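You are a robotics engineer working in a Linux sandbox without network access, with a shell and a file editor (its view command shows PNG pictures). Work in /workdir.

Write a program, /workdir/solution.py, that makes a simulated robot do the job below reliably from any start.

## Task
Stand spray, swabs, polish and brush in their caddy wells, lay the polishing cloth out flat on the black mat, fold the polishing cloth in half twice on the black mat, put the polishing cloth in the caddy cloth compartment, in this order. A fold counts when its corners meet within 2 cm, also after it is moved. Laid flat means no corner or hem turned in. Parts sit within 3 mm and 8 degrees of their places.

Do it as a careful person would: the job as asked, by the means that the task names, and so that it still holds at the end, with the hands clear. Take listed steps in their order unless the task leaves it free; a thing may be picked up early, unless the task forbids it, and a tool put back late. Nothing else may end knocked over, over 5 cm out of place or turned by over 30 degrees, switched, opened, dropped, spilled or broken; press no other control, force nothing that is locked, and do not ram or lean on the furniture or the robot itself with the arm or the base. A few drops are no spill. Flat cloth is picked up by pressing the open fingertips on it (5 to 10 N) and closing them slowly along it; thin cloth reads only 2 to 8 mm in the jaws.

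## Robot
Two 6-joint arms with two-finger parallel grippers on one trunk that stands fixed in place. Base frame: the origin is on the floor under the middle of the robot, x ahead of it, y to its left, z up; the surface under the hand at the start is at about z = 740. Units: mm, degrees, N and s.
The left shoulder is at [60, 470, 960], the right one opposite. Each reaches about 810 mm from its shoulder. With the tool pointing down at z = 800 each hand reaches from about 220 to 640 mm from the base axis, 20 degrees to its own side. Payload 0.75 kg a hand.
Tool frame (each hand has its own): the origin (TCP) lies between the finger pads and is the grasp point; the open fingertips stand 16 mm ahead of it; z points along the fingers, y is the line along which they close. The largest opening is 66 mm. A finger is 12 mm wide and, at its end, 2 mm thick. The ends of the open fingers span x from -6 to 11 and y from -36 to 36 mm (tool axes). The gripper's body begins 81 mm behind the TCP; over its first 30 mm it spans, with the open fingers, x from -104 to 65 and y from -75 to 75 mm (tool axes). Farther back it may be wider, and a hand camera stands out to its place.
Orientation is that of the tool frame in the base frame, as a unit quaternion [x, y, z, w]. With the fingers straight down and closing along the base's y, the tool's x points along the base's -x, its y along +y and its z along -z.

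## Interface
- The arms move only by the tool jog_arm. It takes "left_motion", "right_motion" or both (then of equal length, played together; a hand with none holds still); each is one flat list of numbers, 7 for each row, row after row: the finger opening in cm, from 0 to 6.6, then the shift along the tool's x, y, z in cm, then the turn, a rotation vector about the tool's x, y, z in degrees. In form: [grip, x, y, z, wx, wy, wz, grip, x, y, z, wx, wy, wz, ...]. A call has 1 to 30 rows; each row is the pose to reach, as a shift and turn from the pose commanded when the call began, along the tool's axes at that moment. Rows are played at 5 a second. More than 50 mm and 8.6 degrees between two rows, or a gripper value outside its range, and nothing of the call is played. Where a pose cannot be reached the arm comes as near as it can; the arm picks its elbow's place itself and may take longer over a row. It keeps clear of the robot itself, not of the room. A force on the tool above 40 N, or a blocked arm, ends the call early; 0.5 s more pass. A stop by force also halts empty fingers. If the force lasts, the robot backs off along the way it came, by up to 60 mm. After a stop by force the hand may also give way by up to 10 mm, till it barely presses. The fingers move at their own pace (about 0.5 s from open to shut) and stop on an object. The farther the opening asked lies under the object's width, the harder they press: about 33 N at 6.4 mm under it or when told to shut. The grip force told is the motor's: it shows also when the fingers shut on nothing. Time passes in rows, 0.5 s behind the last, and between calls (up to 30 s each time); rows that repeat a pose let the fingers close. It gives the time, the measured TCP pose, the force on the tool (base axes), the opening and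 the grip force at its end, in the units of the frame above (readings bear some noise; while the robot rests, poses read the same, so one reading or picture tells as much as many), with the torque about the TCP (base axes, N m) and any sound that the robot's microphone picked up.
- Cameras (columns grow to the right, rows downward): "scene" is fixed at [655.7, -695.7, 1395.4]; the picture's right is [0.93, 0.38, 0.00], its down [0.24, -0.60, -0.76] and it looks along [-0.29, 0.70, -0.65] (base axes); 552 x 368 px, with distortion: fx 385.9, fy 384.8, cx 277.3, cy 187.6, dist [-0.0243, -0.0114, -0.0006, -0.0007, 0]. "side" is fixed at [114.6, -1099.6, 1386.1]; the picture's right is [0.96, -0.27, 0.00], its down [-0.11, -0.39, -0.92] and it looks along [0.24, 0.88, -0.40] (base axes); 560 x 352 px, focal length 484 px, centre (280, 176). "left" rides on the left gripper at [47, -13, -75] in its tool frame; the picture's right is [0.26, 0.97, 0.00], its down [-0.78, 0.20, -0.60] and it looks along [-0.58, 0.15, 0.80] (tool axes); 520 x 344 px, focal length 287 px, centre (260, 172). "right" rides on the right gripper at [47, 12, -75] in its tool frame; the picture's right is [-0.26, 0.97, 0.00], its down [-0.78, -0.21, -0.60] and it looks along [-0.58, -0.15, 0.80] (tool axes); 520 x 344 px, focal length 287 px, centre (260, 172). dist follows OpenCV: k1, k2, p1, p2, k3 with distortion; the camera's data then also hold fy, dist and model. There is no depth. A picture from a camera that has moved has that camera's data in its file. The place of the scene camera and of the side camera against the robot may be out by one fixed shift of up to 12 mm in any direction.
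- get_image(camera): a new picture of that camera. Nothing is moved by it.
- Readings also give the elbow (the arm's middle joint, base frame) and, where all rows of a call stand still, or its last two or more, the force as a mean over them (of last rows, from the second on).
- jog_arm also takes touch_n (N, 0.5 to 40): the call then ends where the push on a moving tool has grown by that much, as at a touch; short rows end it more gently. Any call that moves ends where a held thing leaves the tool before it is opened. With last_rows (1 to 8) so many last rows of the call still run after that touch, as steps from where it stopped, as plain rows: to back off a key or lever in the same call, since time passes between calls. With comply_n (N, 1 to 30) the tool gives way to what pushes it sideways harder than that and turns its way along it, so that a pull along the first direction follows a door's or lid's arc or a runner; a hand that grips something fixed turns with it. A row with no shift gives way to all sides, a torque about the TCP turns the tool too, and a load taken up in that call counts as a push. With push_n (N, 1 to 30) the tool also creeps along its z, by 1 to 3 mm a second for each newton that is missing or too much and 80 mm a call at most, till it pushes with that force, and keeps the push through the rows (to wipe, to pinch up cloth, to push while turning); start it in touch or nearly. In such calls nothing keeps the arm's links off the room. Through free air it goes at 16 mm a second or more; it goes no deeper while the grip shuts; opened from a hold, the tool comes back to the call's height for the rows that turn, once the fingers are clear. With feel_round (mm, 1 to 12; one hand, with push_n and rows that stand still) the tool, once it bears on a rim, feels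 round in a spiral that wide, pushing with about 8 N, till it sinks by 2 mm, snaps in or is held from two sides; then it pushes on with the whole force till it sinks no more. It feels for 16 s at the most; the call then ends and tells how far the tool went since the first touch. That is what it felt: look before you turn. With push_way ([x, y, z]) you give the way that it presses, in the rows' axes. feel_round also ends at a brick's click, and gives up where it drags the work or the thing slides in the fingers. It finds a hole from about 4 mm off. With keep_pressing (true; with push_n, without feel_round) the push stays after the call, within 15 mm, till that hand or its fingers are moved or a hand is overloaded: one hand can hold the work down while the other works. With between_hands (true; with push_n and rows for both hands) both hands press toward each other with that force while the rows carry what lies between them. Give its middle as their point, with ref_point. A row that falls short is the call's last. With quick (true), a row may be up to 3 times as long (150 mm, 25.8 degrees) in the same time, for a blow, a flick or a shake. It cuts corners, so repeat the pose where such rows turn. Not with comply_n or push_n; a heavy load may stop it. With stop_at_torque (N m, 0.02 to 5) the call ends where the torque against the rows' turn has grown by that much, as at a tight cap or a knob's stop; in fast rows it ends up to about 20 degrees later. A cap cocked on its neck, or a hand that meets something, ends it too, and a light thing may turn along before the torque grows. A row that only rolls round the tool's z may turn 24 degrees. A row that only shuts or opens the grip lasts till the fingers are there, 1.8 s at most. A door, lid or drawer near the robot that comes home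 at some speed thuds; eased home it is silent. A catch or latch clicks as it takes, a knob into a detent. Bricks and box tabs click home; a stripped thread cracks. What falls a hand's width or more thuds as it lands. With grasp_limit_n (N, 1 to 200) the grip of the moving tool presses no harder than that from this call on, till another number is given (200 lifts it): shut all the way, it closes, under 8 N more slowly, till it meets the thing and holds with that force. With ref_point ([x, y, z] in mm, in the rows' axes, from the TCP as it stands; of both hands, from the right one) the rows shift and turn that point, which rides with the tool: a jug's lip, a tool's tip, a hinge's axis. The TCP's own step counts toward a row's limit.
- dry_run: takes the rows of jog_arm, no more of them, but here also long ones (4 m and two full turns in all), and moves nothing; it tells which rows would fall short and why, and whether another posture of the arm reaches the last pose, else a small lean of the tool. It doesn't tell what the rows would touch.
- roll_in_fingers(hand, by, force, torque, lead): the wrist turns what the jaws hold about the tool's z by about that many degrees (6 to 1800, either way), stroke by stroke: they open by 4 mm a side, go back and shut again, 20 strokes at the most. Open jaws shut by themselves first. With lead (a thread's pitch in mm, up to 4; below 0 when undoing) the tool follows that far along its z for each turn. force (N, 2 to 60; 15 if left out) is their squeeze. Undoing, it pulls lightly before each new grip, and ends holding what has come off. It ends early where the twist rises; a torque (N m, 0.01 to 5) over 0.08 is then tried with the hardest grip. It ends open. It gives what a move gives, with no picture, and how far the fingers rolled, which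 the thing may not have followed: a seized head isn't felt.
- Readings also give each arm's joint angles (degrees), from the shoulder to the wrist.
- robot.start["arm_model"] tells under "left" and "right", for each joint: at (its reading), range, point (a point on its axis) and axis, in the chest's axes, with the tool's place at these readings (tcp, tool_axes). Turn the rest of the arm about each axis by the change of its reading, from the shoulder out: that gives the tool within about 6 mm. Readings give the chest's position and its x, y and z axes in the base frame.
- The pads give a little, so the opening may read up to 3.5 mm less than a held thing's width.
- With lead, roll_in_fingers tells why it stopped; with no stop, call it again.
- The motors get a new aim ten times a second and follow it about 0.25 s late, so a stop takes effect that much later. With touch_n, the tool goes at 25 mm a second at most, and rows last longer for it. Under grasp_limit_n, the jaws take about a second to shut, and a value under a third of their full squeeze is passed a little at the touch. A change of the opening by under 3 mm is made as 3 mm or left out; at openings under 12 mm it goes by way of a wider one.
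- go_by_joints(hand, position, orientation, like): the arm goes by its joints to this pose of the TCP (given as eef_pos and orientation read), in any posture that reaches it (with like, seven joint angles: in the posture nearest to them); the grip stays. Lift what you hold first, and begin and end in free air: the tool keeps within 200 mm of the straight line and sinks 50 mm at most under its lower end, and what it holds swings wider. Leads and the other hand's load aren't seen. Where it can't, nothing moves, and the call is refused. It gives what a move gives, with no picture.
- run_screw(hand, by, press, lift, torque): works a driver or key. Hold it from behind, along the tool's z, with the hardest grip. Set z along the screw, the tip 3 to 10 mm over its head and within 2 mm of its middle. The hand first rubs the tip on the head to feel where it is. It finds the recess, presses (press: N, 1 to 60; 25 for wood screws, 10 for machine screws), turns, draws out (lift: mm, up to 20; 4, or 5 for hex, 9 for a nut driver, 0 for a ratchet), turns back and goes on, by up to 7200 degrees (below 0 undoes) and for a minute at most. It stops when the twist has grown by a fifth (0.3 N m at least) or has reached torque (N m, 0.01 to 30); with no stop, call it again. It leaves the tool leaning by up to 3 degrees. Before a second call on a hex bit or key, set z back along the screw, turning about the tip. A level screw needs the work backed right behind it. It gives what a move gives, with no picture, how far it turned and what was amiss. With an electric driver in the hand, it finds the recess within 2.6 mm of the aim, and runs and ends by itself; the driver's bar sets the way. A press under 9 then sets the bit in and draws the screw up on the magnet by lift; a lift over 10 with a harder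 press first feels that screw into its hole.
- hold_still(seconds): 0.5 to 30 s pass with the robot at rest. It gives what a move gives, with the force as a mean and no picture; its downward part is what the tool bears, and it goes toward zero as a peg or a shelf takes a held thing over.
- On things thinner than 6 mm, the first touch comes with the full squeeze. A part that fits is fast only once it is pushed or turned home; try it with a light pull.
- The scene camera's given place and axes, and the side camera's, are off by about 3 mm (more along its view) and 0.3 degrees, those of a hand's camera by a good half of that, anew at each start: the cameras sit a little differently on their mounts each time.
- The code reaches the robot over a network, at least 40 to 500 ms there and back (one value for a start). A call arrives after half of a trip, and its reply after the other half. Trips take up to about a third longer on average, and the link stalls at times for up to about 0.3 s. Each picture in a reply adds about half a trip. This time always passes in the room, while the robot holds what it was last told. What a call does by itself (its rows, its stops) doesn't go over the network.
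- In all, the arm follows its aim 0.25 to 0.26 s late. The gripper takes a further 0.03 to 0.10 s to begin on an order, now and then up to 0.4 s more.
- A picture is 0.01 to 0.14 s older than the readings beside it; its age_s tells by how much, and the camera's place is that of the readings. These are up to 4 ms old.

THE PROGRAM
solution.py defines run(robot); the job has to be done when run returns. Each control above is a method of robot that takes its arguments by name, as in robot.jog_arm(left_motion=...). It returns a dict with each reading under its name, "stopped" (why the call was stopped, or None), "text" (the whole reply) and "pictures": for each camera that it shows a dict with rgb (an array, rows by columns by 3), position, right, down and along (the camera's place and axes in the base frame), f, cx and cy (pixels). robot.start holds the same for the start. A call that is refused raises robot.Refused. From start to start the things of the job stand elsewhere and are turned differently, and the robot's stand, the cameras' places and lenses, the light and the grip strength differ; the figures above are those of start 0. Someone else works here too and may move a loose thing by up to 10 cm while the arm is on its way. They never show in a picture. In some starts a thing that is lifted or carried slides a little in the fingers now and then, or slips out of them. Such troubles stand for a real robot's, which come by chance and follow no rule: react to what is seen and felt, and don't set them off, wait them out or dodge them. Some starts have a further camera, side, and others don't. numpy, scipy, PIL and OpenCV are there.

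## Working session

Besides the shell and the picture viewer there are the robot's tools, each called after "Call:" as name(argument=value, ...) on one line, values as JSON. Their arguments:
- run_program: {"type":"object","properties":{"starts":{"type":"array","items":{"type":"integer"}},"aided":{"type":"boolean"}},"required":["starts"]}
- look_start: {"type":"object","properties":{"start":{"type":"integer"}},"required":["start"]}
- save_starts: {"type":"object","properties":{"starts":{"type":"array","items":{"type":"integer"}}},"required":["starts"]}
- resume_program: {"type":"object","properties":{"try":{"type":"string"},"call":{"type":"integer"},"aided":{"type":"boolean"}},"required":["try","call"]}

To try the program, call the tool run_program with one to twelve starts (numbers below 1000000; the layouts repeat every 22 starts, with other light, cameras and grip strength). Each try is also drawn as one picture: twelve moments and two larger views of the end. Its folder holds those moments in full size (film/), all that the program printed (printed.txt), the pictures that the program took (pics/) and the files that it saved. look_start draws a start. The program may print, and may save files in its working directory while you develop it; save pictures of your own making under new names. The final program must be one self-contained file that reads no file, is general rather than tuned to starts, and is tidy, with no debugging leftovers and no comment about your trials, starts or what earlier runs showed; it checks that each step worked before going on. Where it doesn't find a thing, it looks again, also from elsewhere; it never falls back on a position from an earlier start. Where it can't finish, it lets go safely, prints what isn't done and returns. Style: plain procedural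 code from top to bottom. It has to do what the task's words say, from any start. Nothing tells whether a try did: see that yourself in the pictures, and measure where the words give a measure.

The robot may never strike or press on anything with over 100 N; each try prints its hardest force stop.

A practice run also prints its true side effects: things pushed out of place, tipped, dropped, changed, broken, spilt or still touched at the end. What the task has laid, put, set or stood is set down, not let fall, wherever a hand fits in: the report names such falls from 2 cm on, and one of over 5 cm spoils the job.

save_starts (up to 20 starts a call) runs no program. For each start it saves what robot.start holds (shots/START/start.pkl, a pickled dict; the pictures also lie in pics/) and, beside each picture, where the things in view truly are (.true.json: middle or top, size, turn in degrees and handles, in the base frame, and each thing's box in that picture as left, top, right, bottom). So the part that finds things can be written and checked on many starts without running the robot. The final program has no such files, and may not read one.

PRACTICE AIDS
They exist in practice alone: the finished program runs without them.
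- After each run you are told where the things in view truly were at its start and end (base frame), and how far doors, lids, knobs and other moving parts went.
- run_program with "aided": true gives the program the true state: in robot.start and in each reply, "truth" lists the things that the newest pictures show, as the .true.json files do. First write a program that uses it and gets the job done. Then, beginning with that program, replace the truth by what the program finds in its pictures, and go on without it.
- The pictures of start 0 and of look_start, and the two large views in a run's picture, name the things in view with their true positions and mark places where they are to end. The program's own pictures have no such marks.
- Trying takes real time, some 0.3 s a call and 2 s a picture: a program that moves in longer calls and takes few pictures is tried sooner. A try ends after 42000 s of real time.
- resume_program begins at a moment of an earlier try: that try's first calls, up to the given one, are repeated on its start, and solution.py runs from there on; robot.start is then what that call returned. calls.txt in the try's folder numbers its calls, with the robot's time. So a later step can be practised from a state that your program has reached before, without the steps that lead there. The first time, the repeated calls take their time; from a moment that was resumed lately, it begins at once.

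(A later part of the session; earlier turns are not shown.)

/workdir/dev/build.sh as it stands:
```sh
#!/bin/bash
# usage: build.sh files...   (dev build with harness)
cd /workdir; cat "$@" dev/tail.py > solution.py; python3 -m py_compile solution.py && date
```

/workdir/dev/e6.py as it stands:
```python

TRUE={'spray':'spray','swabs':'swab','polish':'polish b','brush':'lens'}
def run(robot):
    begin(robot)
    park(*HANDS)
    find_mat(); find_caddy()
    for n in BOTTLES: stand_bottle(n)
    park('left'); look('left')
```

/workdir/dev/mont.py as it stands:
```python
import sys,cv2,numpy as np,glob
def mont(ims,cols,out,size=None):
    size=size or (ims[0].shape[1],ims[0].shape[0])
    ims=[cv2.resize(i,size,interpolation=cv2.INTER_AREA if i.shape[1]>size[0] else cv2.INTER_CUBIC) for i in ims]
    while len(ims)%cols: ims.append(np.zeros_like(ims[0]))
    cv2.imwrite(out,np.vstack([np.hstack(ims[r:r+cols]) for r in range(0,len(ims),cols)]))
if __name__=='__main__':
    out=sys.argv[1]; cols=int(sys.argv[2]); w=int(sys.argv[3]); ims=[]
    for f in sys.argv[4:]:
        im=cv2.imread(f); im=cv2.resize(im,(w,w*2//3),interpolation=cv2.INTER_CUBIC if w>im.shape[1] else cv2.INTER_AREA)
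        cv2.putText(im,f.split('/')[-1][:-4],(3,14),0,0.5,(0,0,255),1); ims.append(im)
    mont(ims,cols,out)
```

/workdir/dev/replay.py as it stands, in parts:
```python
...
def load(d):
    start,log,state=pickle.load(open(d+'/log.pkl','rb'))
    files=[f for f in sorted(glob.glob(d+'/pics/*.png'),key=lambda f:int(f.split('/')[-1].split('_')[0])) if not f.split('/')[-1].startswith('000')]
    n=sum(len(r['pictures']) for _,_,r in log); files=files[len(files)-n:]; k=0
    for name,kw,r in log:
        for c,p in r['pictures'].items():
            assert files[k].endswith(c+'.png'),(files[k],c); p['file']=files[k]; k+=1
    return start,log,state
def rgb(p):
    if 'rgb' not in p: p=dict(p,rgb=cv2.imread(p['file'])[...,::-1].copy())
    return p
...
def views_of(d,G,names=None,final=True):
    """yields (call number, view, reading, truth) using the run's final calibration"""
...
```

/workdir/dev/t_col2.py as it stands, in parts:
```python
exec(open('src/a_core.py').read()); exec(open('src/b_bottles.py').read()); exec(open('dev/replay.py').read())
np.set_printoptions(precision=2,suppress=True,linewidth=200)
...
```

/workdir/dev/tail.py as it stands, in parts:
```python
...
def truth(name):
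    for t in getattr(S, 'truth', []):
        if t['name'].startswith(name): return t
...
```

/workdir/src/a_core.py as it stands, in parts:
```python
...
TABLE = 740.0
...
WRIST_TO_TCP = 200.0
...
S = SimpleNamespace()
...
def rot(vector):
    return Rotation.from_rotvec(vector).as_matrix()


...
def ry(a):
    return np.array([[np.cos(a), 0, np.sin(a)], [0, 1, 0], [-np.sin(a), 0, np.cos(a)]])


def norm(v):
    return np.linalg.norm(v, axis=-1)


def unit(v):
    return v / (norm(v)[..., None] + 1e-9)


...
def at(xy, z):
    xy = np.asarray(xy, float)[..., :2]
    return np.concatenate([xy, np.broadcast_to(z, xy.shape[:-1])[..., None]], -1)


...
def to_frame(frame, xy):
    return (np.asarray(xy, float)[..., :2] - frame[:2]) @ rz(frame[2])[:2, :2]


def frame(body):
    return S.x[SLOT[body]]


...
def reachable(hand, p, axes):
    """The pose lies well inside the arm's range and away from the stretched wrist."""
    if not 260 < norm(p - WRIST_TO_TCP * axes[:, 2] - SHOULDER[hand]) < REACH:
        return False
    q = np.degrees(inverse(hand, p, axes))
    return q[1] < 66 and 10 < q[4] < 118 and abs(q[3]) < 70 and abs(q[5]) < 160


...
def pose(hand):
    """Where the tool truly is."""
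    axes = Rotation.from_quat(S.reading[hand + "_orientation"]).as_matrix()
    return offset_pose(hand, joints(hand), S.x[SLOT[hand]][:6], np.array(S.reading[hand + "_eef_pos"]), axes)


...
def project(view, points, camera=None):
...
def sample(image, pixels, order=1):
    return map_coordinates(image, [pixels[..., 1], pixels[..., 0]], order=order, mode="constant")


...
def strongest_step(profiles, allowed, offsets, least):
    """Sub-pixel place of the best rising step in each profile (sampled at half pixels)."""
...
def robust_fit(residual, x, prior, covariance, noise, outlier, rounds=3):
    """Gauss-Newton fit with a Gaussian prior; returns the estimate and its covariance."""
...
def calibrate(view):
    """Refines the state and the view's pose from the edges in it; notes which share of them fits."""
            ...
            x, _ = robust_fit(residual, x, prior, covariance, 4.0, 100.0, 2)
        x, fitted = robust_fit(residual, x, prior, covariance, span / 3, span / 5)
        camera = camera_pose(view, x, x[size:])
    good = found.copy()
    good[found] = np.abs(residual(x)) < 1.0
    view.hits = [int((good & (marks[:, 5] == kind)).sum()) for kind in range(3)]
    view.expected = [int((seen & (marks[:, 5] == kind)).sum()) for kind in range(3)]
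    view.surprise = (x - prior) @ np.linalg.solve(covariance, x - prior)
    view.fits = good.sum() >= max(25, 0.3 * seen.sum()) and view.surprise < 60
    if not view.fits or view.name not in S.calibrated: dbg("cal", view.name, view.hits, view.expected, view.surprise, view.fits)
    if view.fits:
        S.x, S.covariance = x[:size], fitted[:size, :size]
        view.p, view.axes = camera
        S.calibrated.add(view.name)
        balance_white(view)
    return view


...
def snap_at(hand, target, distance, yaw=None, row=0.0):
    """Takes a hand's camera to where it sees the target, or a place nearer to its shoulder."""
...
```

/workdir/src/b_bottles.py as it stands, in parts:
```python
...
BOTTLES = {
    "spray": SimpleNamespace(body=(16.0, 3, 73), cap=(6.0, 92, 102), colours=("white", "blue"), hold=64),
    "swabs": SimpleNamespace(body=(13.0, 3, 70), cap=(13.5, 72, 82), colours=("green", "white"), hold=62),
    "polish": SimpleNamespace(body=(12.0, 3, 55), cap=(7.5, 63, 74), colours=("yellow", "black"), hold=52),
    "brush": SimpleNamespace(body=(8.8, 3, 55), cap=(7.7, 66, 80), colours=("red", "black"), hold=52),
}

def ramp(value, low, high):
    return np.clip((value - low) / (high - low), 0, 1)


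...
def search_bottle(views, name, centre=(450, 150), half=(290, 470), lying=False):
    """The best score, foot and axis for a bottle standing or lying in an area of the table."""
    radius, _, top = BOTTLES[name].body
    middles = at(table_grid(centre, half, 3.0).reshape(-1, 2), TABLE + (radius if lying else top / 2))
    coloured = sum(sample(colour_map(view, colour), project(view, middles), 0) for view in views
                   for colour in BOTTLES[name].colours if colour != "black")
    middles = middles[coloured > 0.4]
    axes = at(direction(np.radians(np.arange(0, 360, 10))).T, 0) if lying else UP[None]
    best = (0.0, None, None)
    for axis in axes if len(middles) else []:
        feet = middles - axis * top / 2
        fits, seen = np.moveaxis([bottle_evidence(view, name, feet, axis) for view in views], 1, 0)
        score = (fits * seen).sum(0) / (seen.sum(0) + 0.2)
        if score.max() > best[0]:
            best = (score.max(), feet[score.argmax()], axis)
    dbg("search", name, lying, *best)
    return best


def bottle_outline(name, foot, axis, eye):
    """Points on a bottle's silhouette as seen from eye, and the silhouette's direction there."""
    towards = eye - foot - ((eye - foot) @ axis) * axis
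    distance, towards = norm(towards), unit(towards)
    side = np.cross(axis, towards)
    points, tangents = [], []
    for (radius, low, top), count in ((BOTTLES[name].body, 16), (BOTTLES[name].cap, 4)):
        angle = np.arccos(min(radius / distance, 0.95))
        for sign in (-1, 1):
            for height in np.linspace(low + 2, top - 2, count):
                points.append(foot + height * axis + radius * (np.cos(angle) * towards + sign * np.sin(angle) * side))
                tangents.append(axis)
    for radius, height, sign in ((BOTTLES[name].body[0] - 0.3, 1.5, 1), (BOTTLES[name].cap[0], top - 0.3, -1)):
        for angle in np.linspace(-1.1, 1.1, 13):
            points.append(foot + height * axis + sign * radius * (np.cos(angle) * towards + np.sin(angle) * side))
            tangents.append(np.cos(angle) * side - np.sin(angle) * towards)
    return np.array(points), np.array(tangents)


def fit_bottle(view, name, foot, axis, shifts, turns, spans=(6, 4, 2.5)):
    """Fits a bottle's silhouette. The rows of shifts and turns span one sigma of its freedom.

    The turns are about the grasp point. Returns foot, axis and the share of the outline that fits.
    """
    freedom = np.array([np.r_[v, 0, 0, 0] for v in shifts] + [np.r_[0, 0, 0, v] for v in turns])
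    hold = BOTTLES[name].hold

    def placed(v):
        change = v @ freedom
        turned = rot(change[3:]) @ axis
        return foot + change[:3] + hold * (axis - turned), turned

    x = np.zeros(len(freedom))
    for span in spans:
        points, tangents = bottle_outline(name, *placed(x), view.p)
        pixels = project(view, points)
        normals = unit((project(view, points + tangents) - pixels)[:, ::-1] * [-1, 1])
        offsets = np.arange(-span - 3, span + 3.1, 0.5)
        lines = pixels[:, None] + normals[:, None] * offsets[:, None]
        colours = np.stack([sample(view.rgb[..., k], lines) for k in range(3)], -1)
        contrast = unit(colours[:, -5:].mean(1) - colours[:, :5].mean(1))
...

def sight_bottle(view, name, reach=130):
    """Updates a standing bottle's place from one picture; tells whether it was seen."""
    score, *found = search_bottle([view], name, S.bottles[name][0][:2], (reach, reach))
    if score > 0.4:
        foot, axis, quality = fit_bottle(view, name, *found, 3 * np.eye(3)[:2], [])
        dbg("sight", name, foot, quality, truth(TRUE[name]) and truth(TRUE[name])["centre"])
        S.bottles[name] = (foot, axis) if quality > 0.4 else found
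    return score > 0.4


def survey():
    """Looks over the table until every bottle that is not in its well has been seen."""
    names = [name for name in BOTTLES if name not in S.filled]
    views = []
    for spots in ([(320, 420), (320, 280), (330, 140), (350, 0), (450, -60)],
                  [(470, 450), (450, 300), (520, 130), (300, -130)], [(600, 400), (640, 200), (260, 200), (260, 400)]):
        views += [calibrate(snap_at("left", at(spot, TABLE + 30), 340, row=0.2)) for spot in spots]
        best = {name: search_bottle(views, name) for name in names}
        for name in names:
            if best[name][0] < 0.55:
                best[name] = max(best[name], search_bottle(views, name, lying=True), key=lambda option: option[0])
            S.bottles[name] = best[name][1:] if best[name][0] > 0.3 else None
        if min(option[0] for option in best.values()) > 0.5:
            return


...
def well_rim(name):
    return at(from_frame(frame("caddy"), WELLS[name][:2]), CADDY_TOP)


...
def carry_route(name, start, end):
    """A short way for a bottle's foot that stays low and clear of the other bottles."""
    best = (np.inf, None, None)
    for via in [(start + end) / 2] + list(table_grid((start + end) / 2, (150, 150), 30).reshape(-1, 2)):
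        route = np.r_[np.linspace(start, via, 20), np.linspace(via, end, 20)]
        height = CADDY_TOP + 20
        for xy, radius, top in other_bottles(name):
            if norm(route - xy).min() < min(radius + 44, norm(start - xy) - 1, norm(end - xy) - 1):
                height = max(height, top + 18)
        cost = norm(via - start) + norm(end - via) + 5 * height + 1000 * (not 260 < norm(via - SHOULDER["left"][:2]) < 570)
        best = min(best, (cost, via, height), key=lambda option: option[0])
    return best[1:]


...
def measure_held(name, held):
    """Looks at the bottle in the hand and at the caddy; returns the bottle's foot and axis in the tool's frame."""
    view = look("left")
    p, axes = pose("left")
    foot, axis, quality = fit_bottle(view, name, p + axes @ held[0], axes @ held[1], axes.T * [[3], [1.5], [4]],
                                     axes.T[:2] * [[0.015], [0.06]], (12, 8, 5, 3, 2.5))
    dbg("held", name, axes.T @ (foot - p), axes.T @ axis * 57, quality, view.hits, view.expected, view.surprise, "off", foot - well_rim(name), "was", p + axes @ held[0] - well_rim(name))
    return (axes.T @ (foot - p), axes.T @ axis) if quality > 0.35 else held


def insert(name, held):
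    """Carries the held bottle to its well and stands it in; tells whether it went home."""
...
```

```bash
cd /workdir && python3 - <<'E'
import pickle
s=pickle.load(open('shots/4/start.pkl','rb'))
m=s['arm_model']['left']
print(m.keys(), [(k,v['range']) for k,v in m['joints'].items()] if isinstance(m.get('joints'),dict) else m)
exec(open('src/a_core.py').read()); exec(open('dev/replay.py').read())
np.set_printoptions(precision=1,suppress=True,linewidth=200)
fs=[]
for d,nm,lo,hi in (('runs/009_start38','swab tube',80,115),('runs/009_start12','lens brush',175,206)):
    for i,v,r,t in views_of(d,globals(),['left']):
        if lo<i<hi:
            p,ax=pose('left'); b=t.get(nm); print(i,p,np.degrees(ax[:,2]),r['left_grip_width'],b and (b['centre'],b['tilt'],b['foot_top_z']))
            fs.append(v.rgb[...,::-1].clip(0,255).astype(np.uint8))
import sys; sys.path.insert(0,'dev'); from mont import mont
mont([f for f in fs[:12]],3,'view/a.png')
E
```

```text
dict_keys(['at', 'range', 'point', 'axis', 'slides', 'tcp', 'tool_axes']) {'at': [38.02, -2.76, 0.0, 90.36, 0.02, 93.6, 37.87], 'range': [[-175.0, 175.0], [-104.0, 70.0], [0.0, 0.0], [2.0, 178.0], [-175.0, 175.0], [-105.0, 126.0], [-175.0, 175.0]], 'point': [[60.0, 470.0, -48.0], [60.0, 470.0, 0.0], [60.0, 470.0, 0.0], [95.5, 442.2, 302.5], [252.9, 319.2, 310.9], [331.6, 257.6, 315.1], [329.9, 258.9, 210.4]], 'axis': [[0.0, 0.0, -1.0], [0.616, 0.7878, 0.0], [0.0, 0.0, 0.0], [0.616, 0.7878, 0.0], [-0.7871, 0.6154, -0.0419], [0.616, 0.7878, -0.0004], [0.0168, -0.0126, 0.9998]], 'slides': [False, False, False, False, False, False, False], 'tcp': [328.3, 260.1, 115.4], 'tool_axes': [[-0.9999, 0.0018, 0.016], [0.002, 0.9999, 0.0126], [-0.016, 0.0126, -0.9998]]}
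88 [500.  396.2 847.7] [ -0.4  -0.4 -57.3] 24.7 ([503.0, 395.0, 828.0], 0, [787.0, 869.0])
94 [501.4 398.8 836.4] [  4.3  -0.6 -57.1] 24.7 ([505.0, 398.0, 817.0], 4, [775.0, 859.0])
98 [502.2 399.9 830.3] [  7.7  -0.1 -56.8] 24.7 ([507.0, 399.0, 811.0], 8, [769.0, 854.0])
106 [496.1 400.6 834.5] [  7.    0.2 -56.9] 24.5 ([501.0, 400.0, 817.0], 3, [775.0, 858.0])
109 [504.1 400.9 832.1] [  8.5   0.4 -56.7] 24.5 ([509.0, 400.0, 814.0], 4, [772.0, 856.0])
114 [509.5 401.3 825. ] [ 11.6   1.6 -56.1] 24.5 ([515.0, 401.0, 807.0], 7, [765.0, 850.0])
182 [461.7 327.2 839. ] [  0.4  -0.2 -57.3] 16.6 ([461.0, 327.0, 828.0], 1, [788.0, 869.0])
188 [459.2 328.7 823.8] [ -0.1  -0.  -57.3] 16.6 ([458.0, 329.0, 812.0], 0, [772.0, 852.0])
191 [458.2 331.9 816.4] [  2.6   1.4 -57.2] 16.6 ([457.0, 332.0, 806.0], 3, [765.0, 846.0])
198 [447.7 332.5 828.2] [  2.6   1.4 -57.2] 16.6 ([447.0, 333.0, 820.0], 4, [779.0, 861.0])
202 [459.  325.8 821.4] [  4.1   0.2 -57.1] 16.6 ([459.0, 326.0, 813.0], 2, [772.0, 853.0])
205 [462.5 328.  814.6] [  8.8  -1.1 -56.6] 16.6 ([463.0, 328.0, 806.0], 3, [766.0, 846.0])
```

View /workdir/view/a.png

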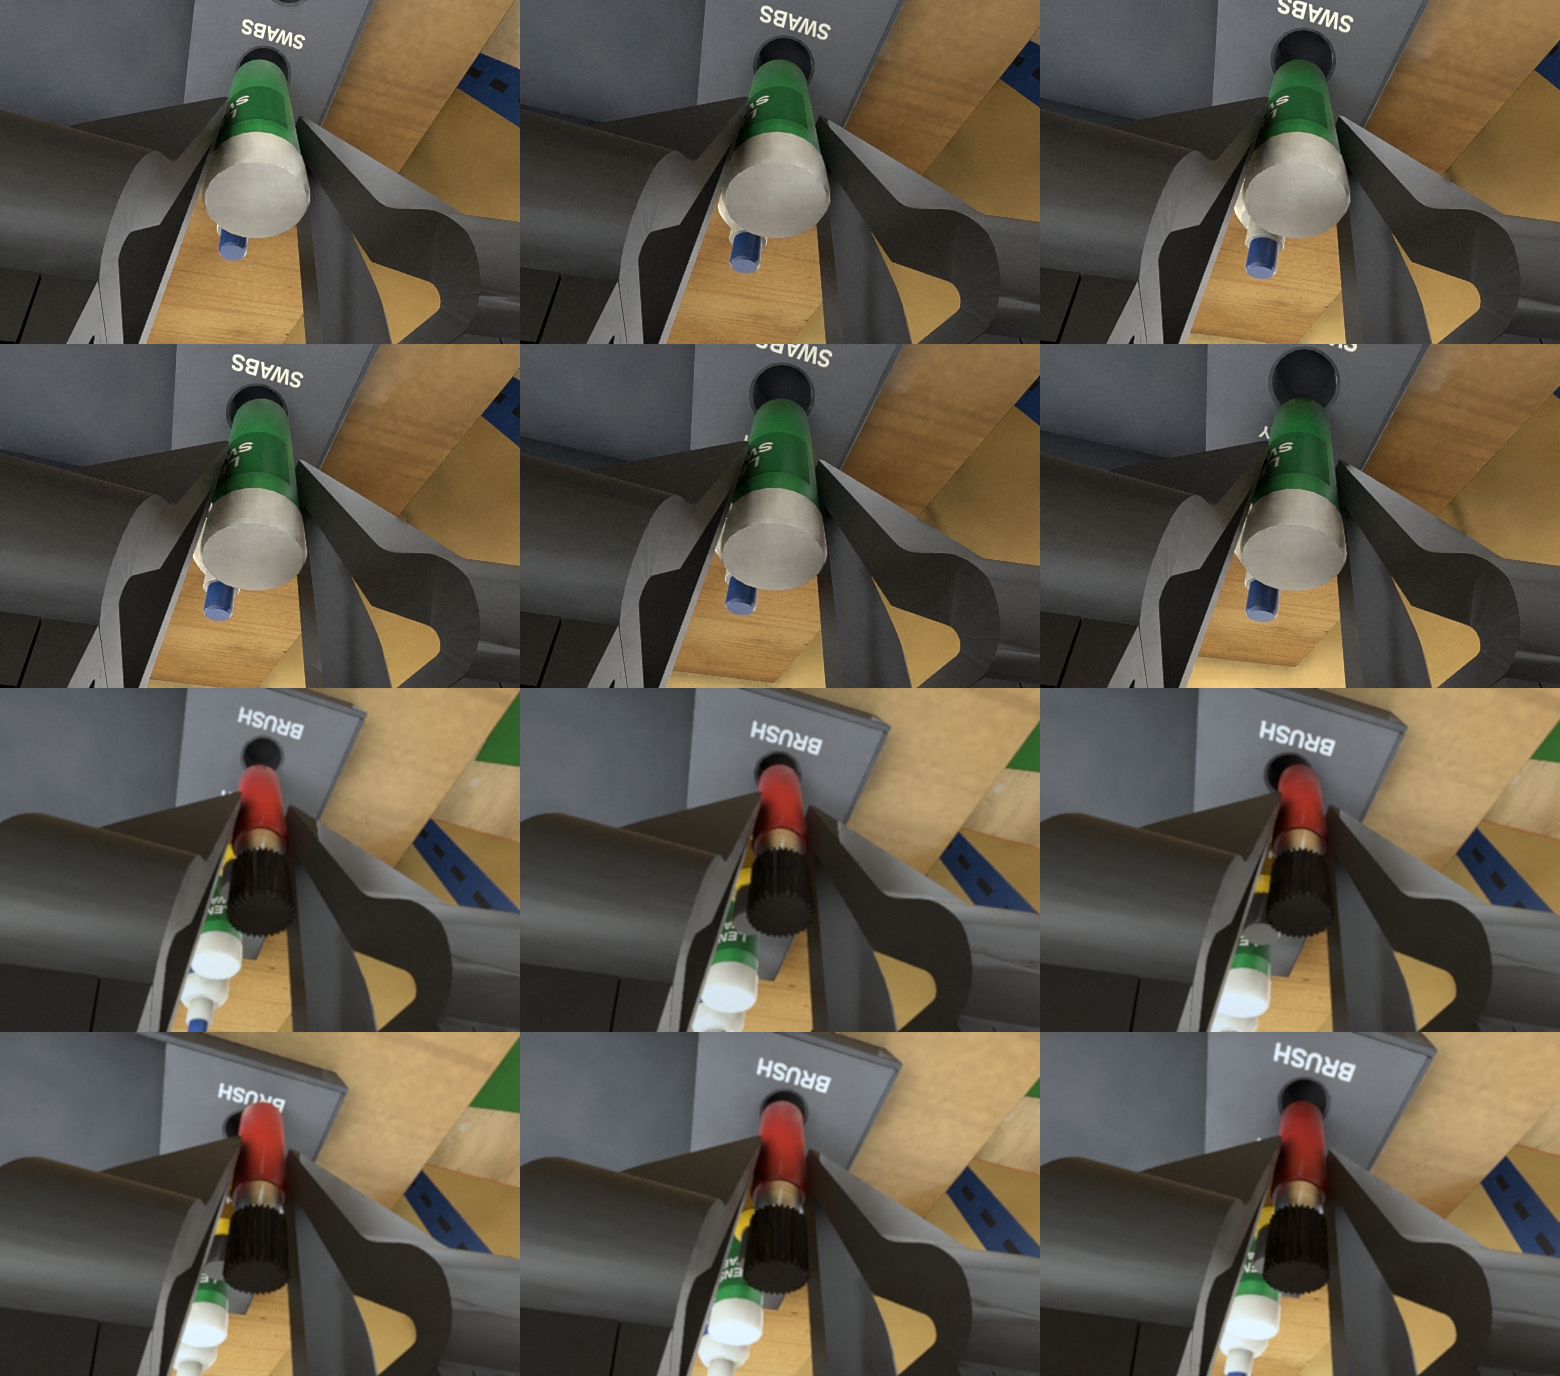

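```bash
cd /workdir && python3 - <<'E'
s=open('src/b_bottles.py').read()
a=s.index('def bottle_outline'); b=s.index('def sight_bottle')
s=s[:a]+'''def bottle_outline(name, foot, axis, eye):
    """Points on the silhouette of body and cap as seen from eye, the way along it and the way into it."""
    towards = eye - foot - ((eye - foot) @ axis) * axis
    distance, towards = norm(towards), unit(towards)
    side = np.cross(axis, towards)
    rows = []
    for (radius, low, top), end in ((BOTTLES[name].body, 1), (BOTTLES[name].cap, -1)):
        angle = np.arccos(min(radius / distance, 0.95))
        for sign in (-1, 1):
            outward = np.cos(angle) * towards + sign * np.sin(angle) * side
            rows += [(foot + h * axis + radius * outward, axis, -outward) for h in np.linspace(low + 2, top - 2, 10 + 5 * end)]
        for angle in np.linspace(-1.1, 1.1, 13):
            outward = end * (np.cos(angle) * towards + np.sin(angle) * side)
            rim = foot + (1.5 if end > 0 else top - 0.3) * axis + (radius - 0.2) * outward
            rows.append((rim, np.cross(axis, outward), -outward))
    return np.moveaxis(np.array(rows), 1, 0)


def fit_bottle(view, name, foot, axis, shifts, turns, spans=(6, 4, 2.5)):
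    """Fits a bottle's silhouette. The rows of shifts and turns span one sigma of its freedom.

    The turns are about the grasp point. Returns foot, axis and the share of the outline that fits.
    """
    freedom = np.array([np.r_[v, 0, 0, 0] for v in shifts] + [np.r_[0, 0, 0, v] for v in turns])
    hold = BOTTLES[name].hold
    body, cap = (view.rgb @ INK[colour] for colour in BOTTLES[name].colours)

    def placed(v):
        change = v @ freedom
        turned = rot(change[3:]) @ axis
        return foot + change[:3] + hold * (axis - turned), turned

    x = np.zeros(len(freedom))
    for span in spans:
        points, tangents, inward = bottle_outline(name, *placed(x), view.p)
        pixels = project(view, points)
        normals = unit((project(view, points + tangents) - pixels)[:, ::-1] * [-1, 1])
        normals *= np.sign(((project(view, points + inward) - pixels) * normals).sum(1))[:, None]
        offsets = np.arange(-span - 3, span + 3.1, 0.5)
        lines = pixels[:, None] + normals[:, None] * offsets[:, None]
        free = sample(view.free, lines) > 0.99
        profiles = np.r_[sample(body, lines[:43]), sample(cap, lines[43:])]
        found, shift = strongest_step(profiles, free[:, :-12] & free[:, 12:], offsets, 10)
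        edges = pixels + normals * shift[:, None]

        def residual(v):
            return ((project(view, bottle_outline(name, *placed(v), view.p)[0]) - edges) * normals).sum(1)[found]

        x, _ = robust_fit(residual, x, np.zeros(len(x)), np.eye(len(x)), span / 2, span / 3)
    return (*placed(x), (np.abs(residual(x)) < 1.5).sum() / max(free[:, 6:-6].all(1).sum(), 20))


'''+s[b:]
s=s.replace('''

def ramp(''','''# the mix of red, green and blue in which each colour stands out from table, mat and caddy
INK = {"white": (0, 0, 1), "blue": (-1, 0, 1), "green": (-1, 1, 0), "yellow": (0, 1, -1), "red": (1, -1, 0),
       "black": (0, -1, 0)}


def ramp(''')
open('src/b_bottles.py','w').write(s)
E
cat > dev/t_held.py <<'E'
exec(open('src/a_core.py').read()); exec(open('src/b_bottles.py').read()); exec(open('dev/replay.py').read())
np.set_printoptions(precision=1,suppress=True,linewidth=200)
import glob,sys
dbg=lambda *a:None
TRUE={'spray':'spray bottle','swabs':'swab tube','polish':'polish bottle','brush':'lens brush'}
ims=[]
for d in sorted(glob.glob(sys.argv[1])):
    cnt={}
    for i,v,r,t in views_of(d,globals(),['left']):
        w=r['left_grip_width']
        for n,b in BOTTLES.items():
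            T=t.get(TRUE[n]); p,ax=pose('left')
            if T and -3.5<w-2*b.body[0]<0 and norm(np.array(T['centre'])-p)<30:
                cnt[n]=cnt.get(n,0)+1
                if cnt[n]>3: continue
                f,a,q=fit_bottle(v,n,p+ax@[0,0,b.hold-1.5],-ax[:,2],ax.T*[[3],[1.5],[3]],ax.T[:2]*[[0.015],[0.04]],(10,6,4,2.5))
                print(d[-7:] if cnt[n]==1 else ' '*7,n[:3],ax.T@(f-p),np.degrees(ax.T@a)[:2],f'{q:.2f} dz {f[2]-T["foot_top_z"][0]:.1f}',end='\n' if cnt[n]==3 else ' |')
                if cnt[n]==1:
                    im=cv2.resize(v.rgb[...,::-1].clip(0,255).astype(np.uint8),None,fx=2,fy=2)
                    for x in project(v,bottle_outline(n,f,a,v.p)[0]): cv2.circle(im,tuple(np.round(2*x+.5).astype(int)),1,(255,0,255),-1)
                    ims.append(im[60:560,400:660])
while len(ims)%6: ims.append(0*ims[0])
cv2.imwrite('view/a.png',np.vstack([np.hstack(ims[i:i+6]) for i in range(0,min(len(ims),12),6)]))
E
python3 dev/t_held.py 'runs/009*'; python3 dev/mont.py view/b.png 3 520 $(ls runs/009_start7/pics/*left.png | sed -n '8,13p')
```

```text
start12 spr [-2.1 -0.5 64.4] [-1.5  0.3] 0.98 dz -1.3 |        spr [-2.3 -0.9 64.3] [-1.4  0.3] 0.98 dz -1.0 |        spr [-1.8 -0.6 64.4] [-1.5  0.3] 0.98 dz -1.1
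start12 swa [ 4.8  0.3 60.7] [-1.4  0.2] 0.23 dz -2.9 |        swa [ 5.8 -1.4 60.7] [-1.7  0.4] 0.23 dz -3.1 |        swa [ 5.3 -0.6 60.7] [-1.5  0.3] 0.20 dz -1.5
start12 pol [ 0.1 -0.7 48.7] [-0.3 -0.3] 0.91 dz 1.4 |        pol [ 0.2 -1.  48.4] [-0.1 -0.3] 0.94 dz 0.7 |        pol [ 0.1 -1.1 48.7] [-0.3 -0.2] 0.79 dz 1.6
start12 bru [-0.  -0.9 49.7] [-0.3  0.1] 1.00 dz 1.3 |        bru [-0.  -0.8 50.3] [-0.2 -0. ] 1.00 dz 1.5 |        bru [ 0.1 -1.3 49.6] [-0.2 -0.1] 1.00 dz 1.9
start16 spr [-1.2  0.4 66.2] [-1.4  0.2] 1.00 dz -0.8 |        spr [-1.2  0.5 65.9] [-1.4  0.2] 0.98 dz -0.8 |        spr [-1.4  0.3 65.6] [-1.4  0.2] 0.96 dz -0.8
start16 swa [-0.1 -0.1 60. ] [-0.9  0.1] 0.90 dz 0.9 |        swa [-0.1 -0.1 60.4] [-0.7 -0. ] 0.87 dz 0.5 |        swa [ 0.  -0.1 60.3] [-0.2 -0.2] 0.81 dz 1.2
start16 pol [ 0.4 -0.1 49.7] [ 0.4 -0.4] 1.00 dz 2.0 |        pol [ 0.6  0.2 49.5] [ 0.3 -0.3] 1.00 dz 2.1 |        pol [ 0.5 -0.1 49.7] [-0.  -0.4] 0.82 dz 1.6
start16 bru [-1.1 -0.3 50.3] [ 0.1 -0.1] 0.96 dz 1.5 |        bru [ 0.2 -0.1 50.2] [ 0. -0.] 1.00 dz 1.9 |        bru [ 0.3 -0.2 50. ] [0.2 0.1] 0.96 dz 1.9
start21 spr [-1.5  0.3 64.8] [-1.1  0. ] 0.98 dz -0.0 |        spr [-1.9  0.1 64.8] [-1.1  0.1] 0.93 dz 0.3 |        spr [-1.9  0.  64.8] [-0.7  0. ] 0.93 dz 0.4
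start21 swa [ 0.4 -0.3 59.6] [-1.2 -0.3] 0.31 dz 4.5 |        swa [ 0.4 -0.4 59.6] [-1.1 -0.3] 0.31 dz 5.4 |        swa [ 0.6 -0.4 59.5] [-1.4 -0.5] 0.34 dz 5.8
start21 pol [-0.4 -0.2 50.7] [ 0.5 -0.4] 0.97 dz 1.5 |        pol [-0.1 -0.4 50.5] [ 0.5 -0.5] 1.00 dz 2.5 |        pol [ 0.1 -0.5 50.9] [ 0.2 -0.5] 0.79 dz 2.1
start21 bru [-0.1 -0.4 49.6] [-0.2  0.1] 1.00 dz 2.2 |        bru [-0.1 -0.6 49.5] [-0.2  0.1] 1.00 dz 1.3 |        bru [ 0.1 -0.6 49.6] [-0.1  0.1] 0.92 dz 2.3
start22 spr [-2.7 -1.2 64.3] [-0.7  0.4] 0.94 dz -0.8 |        spr [-2.6 -1.1 64.3] [-0.8  0.5] 0.94 dz -0.8 |        spr [-2.4 -0.9 64.2] [-0.7  0.4] 0.94 dz -1.1
start22 swa [-0.4 -0.5 62.1] [-1.  -0.2] 0.91 dz -1.5 |        swa [ 0.1 -0.8 62.1] [-1.  -0.2] 0.91 dz -0.9 |        swa [ 0.1 -0.8 61.8] [-1.  0.] 0.85 dz -0.3
start34 spr [-2.  -0.4 65.3] [-0.8 -0.1] 0.98 dz -2.3 |        spr [-2.2 -0.2 64.7] [-0.8 -0. ] 0.98 dz -2.3 |        spr [-1.9 -0.4 65.2] [-0.7 -0.1] 0.96 dz -1.6
start34 swa [ 1.9 -0.3 60.9] [-0.7  0.1] 0.15 dz -1.1 |        swa [ 1.8 -0.5 60.9] [-0.7  0.1] 0.15 dz 0.3 |        swa [ 1.8 -0.2 60.9] [-0.7  0.1] 0.15 dz 0.2
start34 pol [-0.2 -0.4 50.1] [-0.3  0.1] 0.77 dz 0.1 |        pol [-0.2 -0.7 49.9] [-0.4  0.1] 0.86 dz -0.2 |        pol [ 0.2 -0.6 50.5] [-0.2  0. ] 0.86 dz 0.0
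start34 bru [-0.3 -1.  49.6] [-0.1  0.1] 1.00 dz 1.8 |        bru [-0.1 -0.9 49.9] [-0.1  0.2] 0.96 dz 0.9 |        bru [-0.4 -0.8 49.7] [-0.1  0. ] 1.00 dz 0.7
start38 spr [-1.2 -0.1 64.5] [-1.3  0.1] 0.98 dz -1.1 |        spr [-1.4 -0.2 64.7] [-1.3  0.2] 0.98 dz -0.8 |        spr [-0.8 -0.4 65.3] [-1.3  0.2] 0.98 dz -0.2
start38 swa [-1.5  0.4 60.7] [-0.4 -0.3] 1.00 dz 0.0 |        swa [-1.3  0.1 60.8] [-0.5 -0.5] 0.94 dz 0.8 |        swa [-1.5  0.1 60.6] [-0.5 -0.2] 0.94 dz 1.4
_start4 spr [ 0.6 -0.6 64.5] [-1.7  0.3] 0.96 dz -3.2 |        spr [ 0.6 -1.2 64.5] [-1.6  0.5] 0.96 dz -2.4 |        spr [ 0.8 -0.7 64.6] [-1.6  0.3] 0.96 dz -3.2
_start4 swa [-1.5 -0.9 61.3] [-0.7  0.1] 0.94 dz -1.4 |        swa [-1.2 -1.3 60.6] [-1.  -0.1] 0.94 dz -1.0 |        swa [-1.1 -1.2 60.6] [-0.4  0. ] 0.88 dz -1.0
_start7 spr [-1.2 -1.2 65.8] [-1.2  0.9] 0.98 dz -1.9 |        spr [-1.7 -1.3 65. ] [-1.   0.9] 0.96 dz -1.9 |        spr [-1.5 -1.2 65.2] [-1.2  0.9] 0.96 dz -1.7
```

View /workdir/view/a.png

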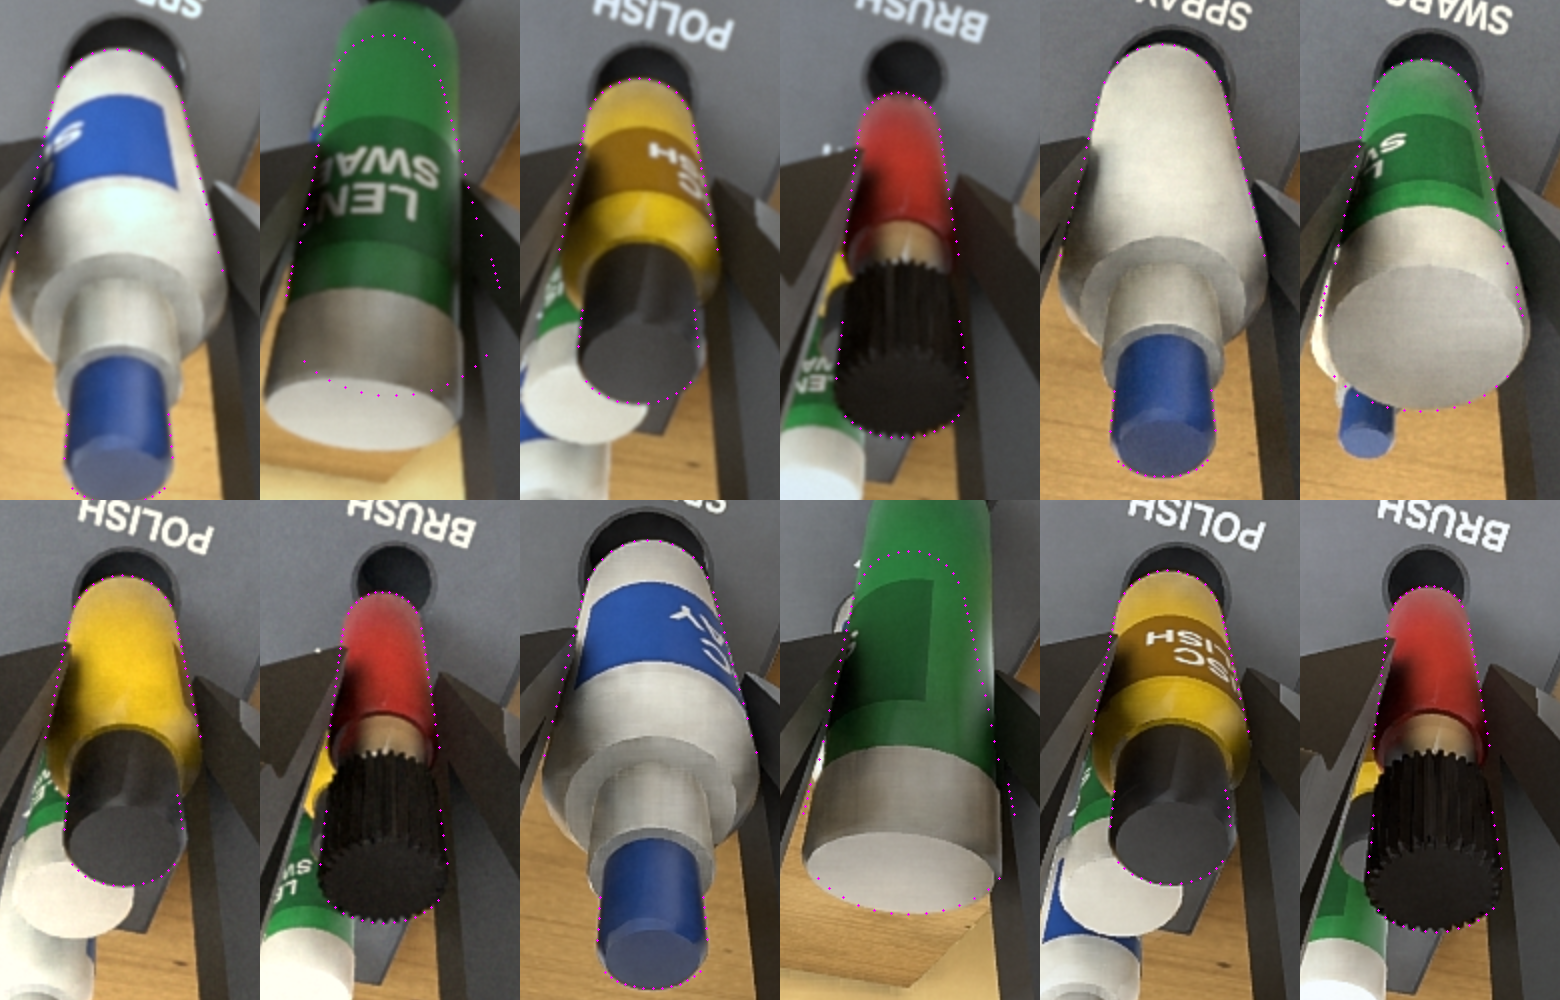

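View /workdir/view/b.png

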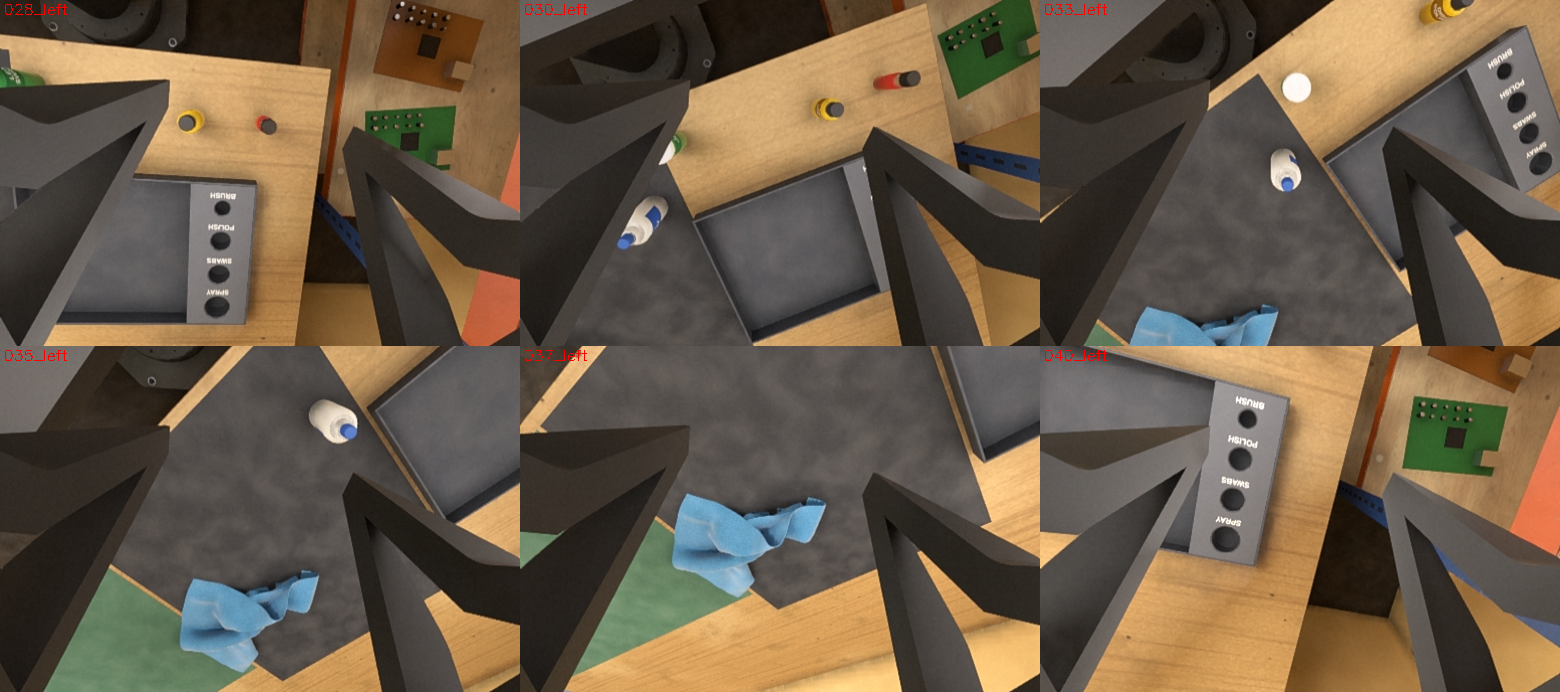

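```bash
cd /workdir && python3 - <<'E'
s=open('src/a_core.py').read()
s=s.replace("if not 260 < norm(p - WRIST_TO_TCP","if not 190 < norm(p - WRIST_TO_TCP")
s=s.replace("view.fits = good.sum() >= max(25, 0.3 * seen.sum())","view.fits = good.sum() >= max(15, 0.3 * seen.sum())")
s=s.replace('''    if not view.fits or view.name not in S.calibrated: dbg(''','''    if not view.fits and sum(view.expected) > 20: dbg(''')
open('src/a_core.py','w').write(s)
s=open('src/b_bottles.py').read()
s=s.replace('''    middles = middles[coloured > 0.4]
''','''    x, y = to_frame(frame("mat"), middles).T
    middles = middles[(coloured > 0.4) & (x > -280) & (y < 560)]
''')
a=s.index('    for spots in ([(320'); b=s.index('        best = {name: search_bottle')
s=s[:a]+'''    for x, yaw in ((320, 0.0), (450, -0.5), (290, -1.2), (580, None)):
        views += [calibrate(snap_at("left", at((x, y), TABLE + 30), 340, yaw, 0.36)) for y in range(420, -90, -100)]
'''+s[b:]
s=s.replace('''if best[name][0] > 0.3 else None''','''if best[name][0] > 0.25 else None''')
s=s.replace('''    foot, axis, quality = fit_bottle(view, name, p + axes @ held[0], axes @ held[1], axes.T * [[3], [1.5], [4]],
                                     axes.T[:2] * [[0.015], [0.06]], (12, 8, 5, 3, 2.5))
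    dbg("held", name, axes.T @ (foot - p), axes.T @ axis * 57, quality, view.hits, view.expected, view.surprise, "off", foot - well_rim(name), "was", p + axes @ held[0] - well_rim(name))
    return (axes.T @ (foot - p), axes.T @ axis) if quality > 0.35 else held
''','''    fits = []
    for slide, swing in [(0, 0)] + [(slide, swing) for slide in (0, 7, 14, 21) for swing in (0, -0.15, 0.15)]:
        turn = ry(swing)
        fits.append(fit_bottle(view, name, p + axes @ turn @ (held[0] - slide * held[1]), axes @ turn @ held[1],
                               axes.T * [[3], [1.5], [3]], axes.T[:2] * [[0.015], [0.04]], (10, 6, 4, 2.5)))
        if fits[0][2] > 0.7:
            break
    foot, axis, quality = max(fits, key=lambda fit: fit[2])
    dbg("held", name, axes.T @ (foot - p), axes.T @ axis * 57, quality, len(fits), view.hits, "off", foot - well_rim(name), truth(TRUE[name]))
    return (axes.T @ (foot - p), axes.T @ axis) if quality > 0.5 else held
''')
s=s.replace('''        cost = norm(via - start) + norm(end - via) + 5 * height + 1000 * (not 260 <''','''        cost = norm(via - start) + norm(end - via) + 5 * height + 1000 * (not 220 <''')
open('src/b_bottles.py','w').write(s)
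E
dev/build.sh src/a_core.py src/b_bottles.py dev/e6.py
```

```text
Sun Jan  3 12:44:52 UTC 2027
```

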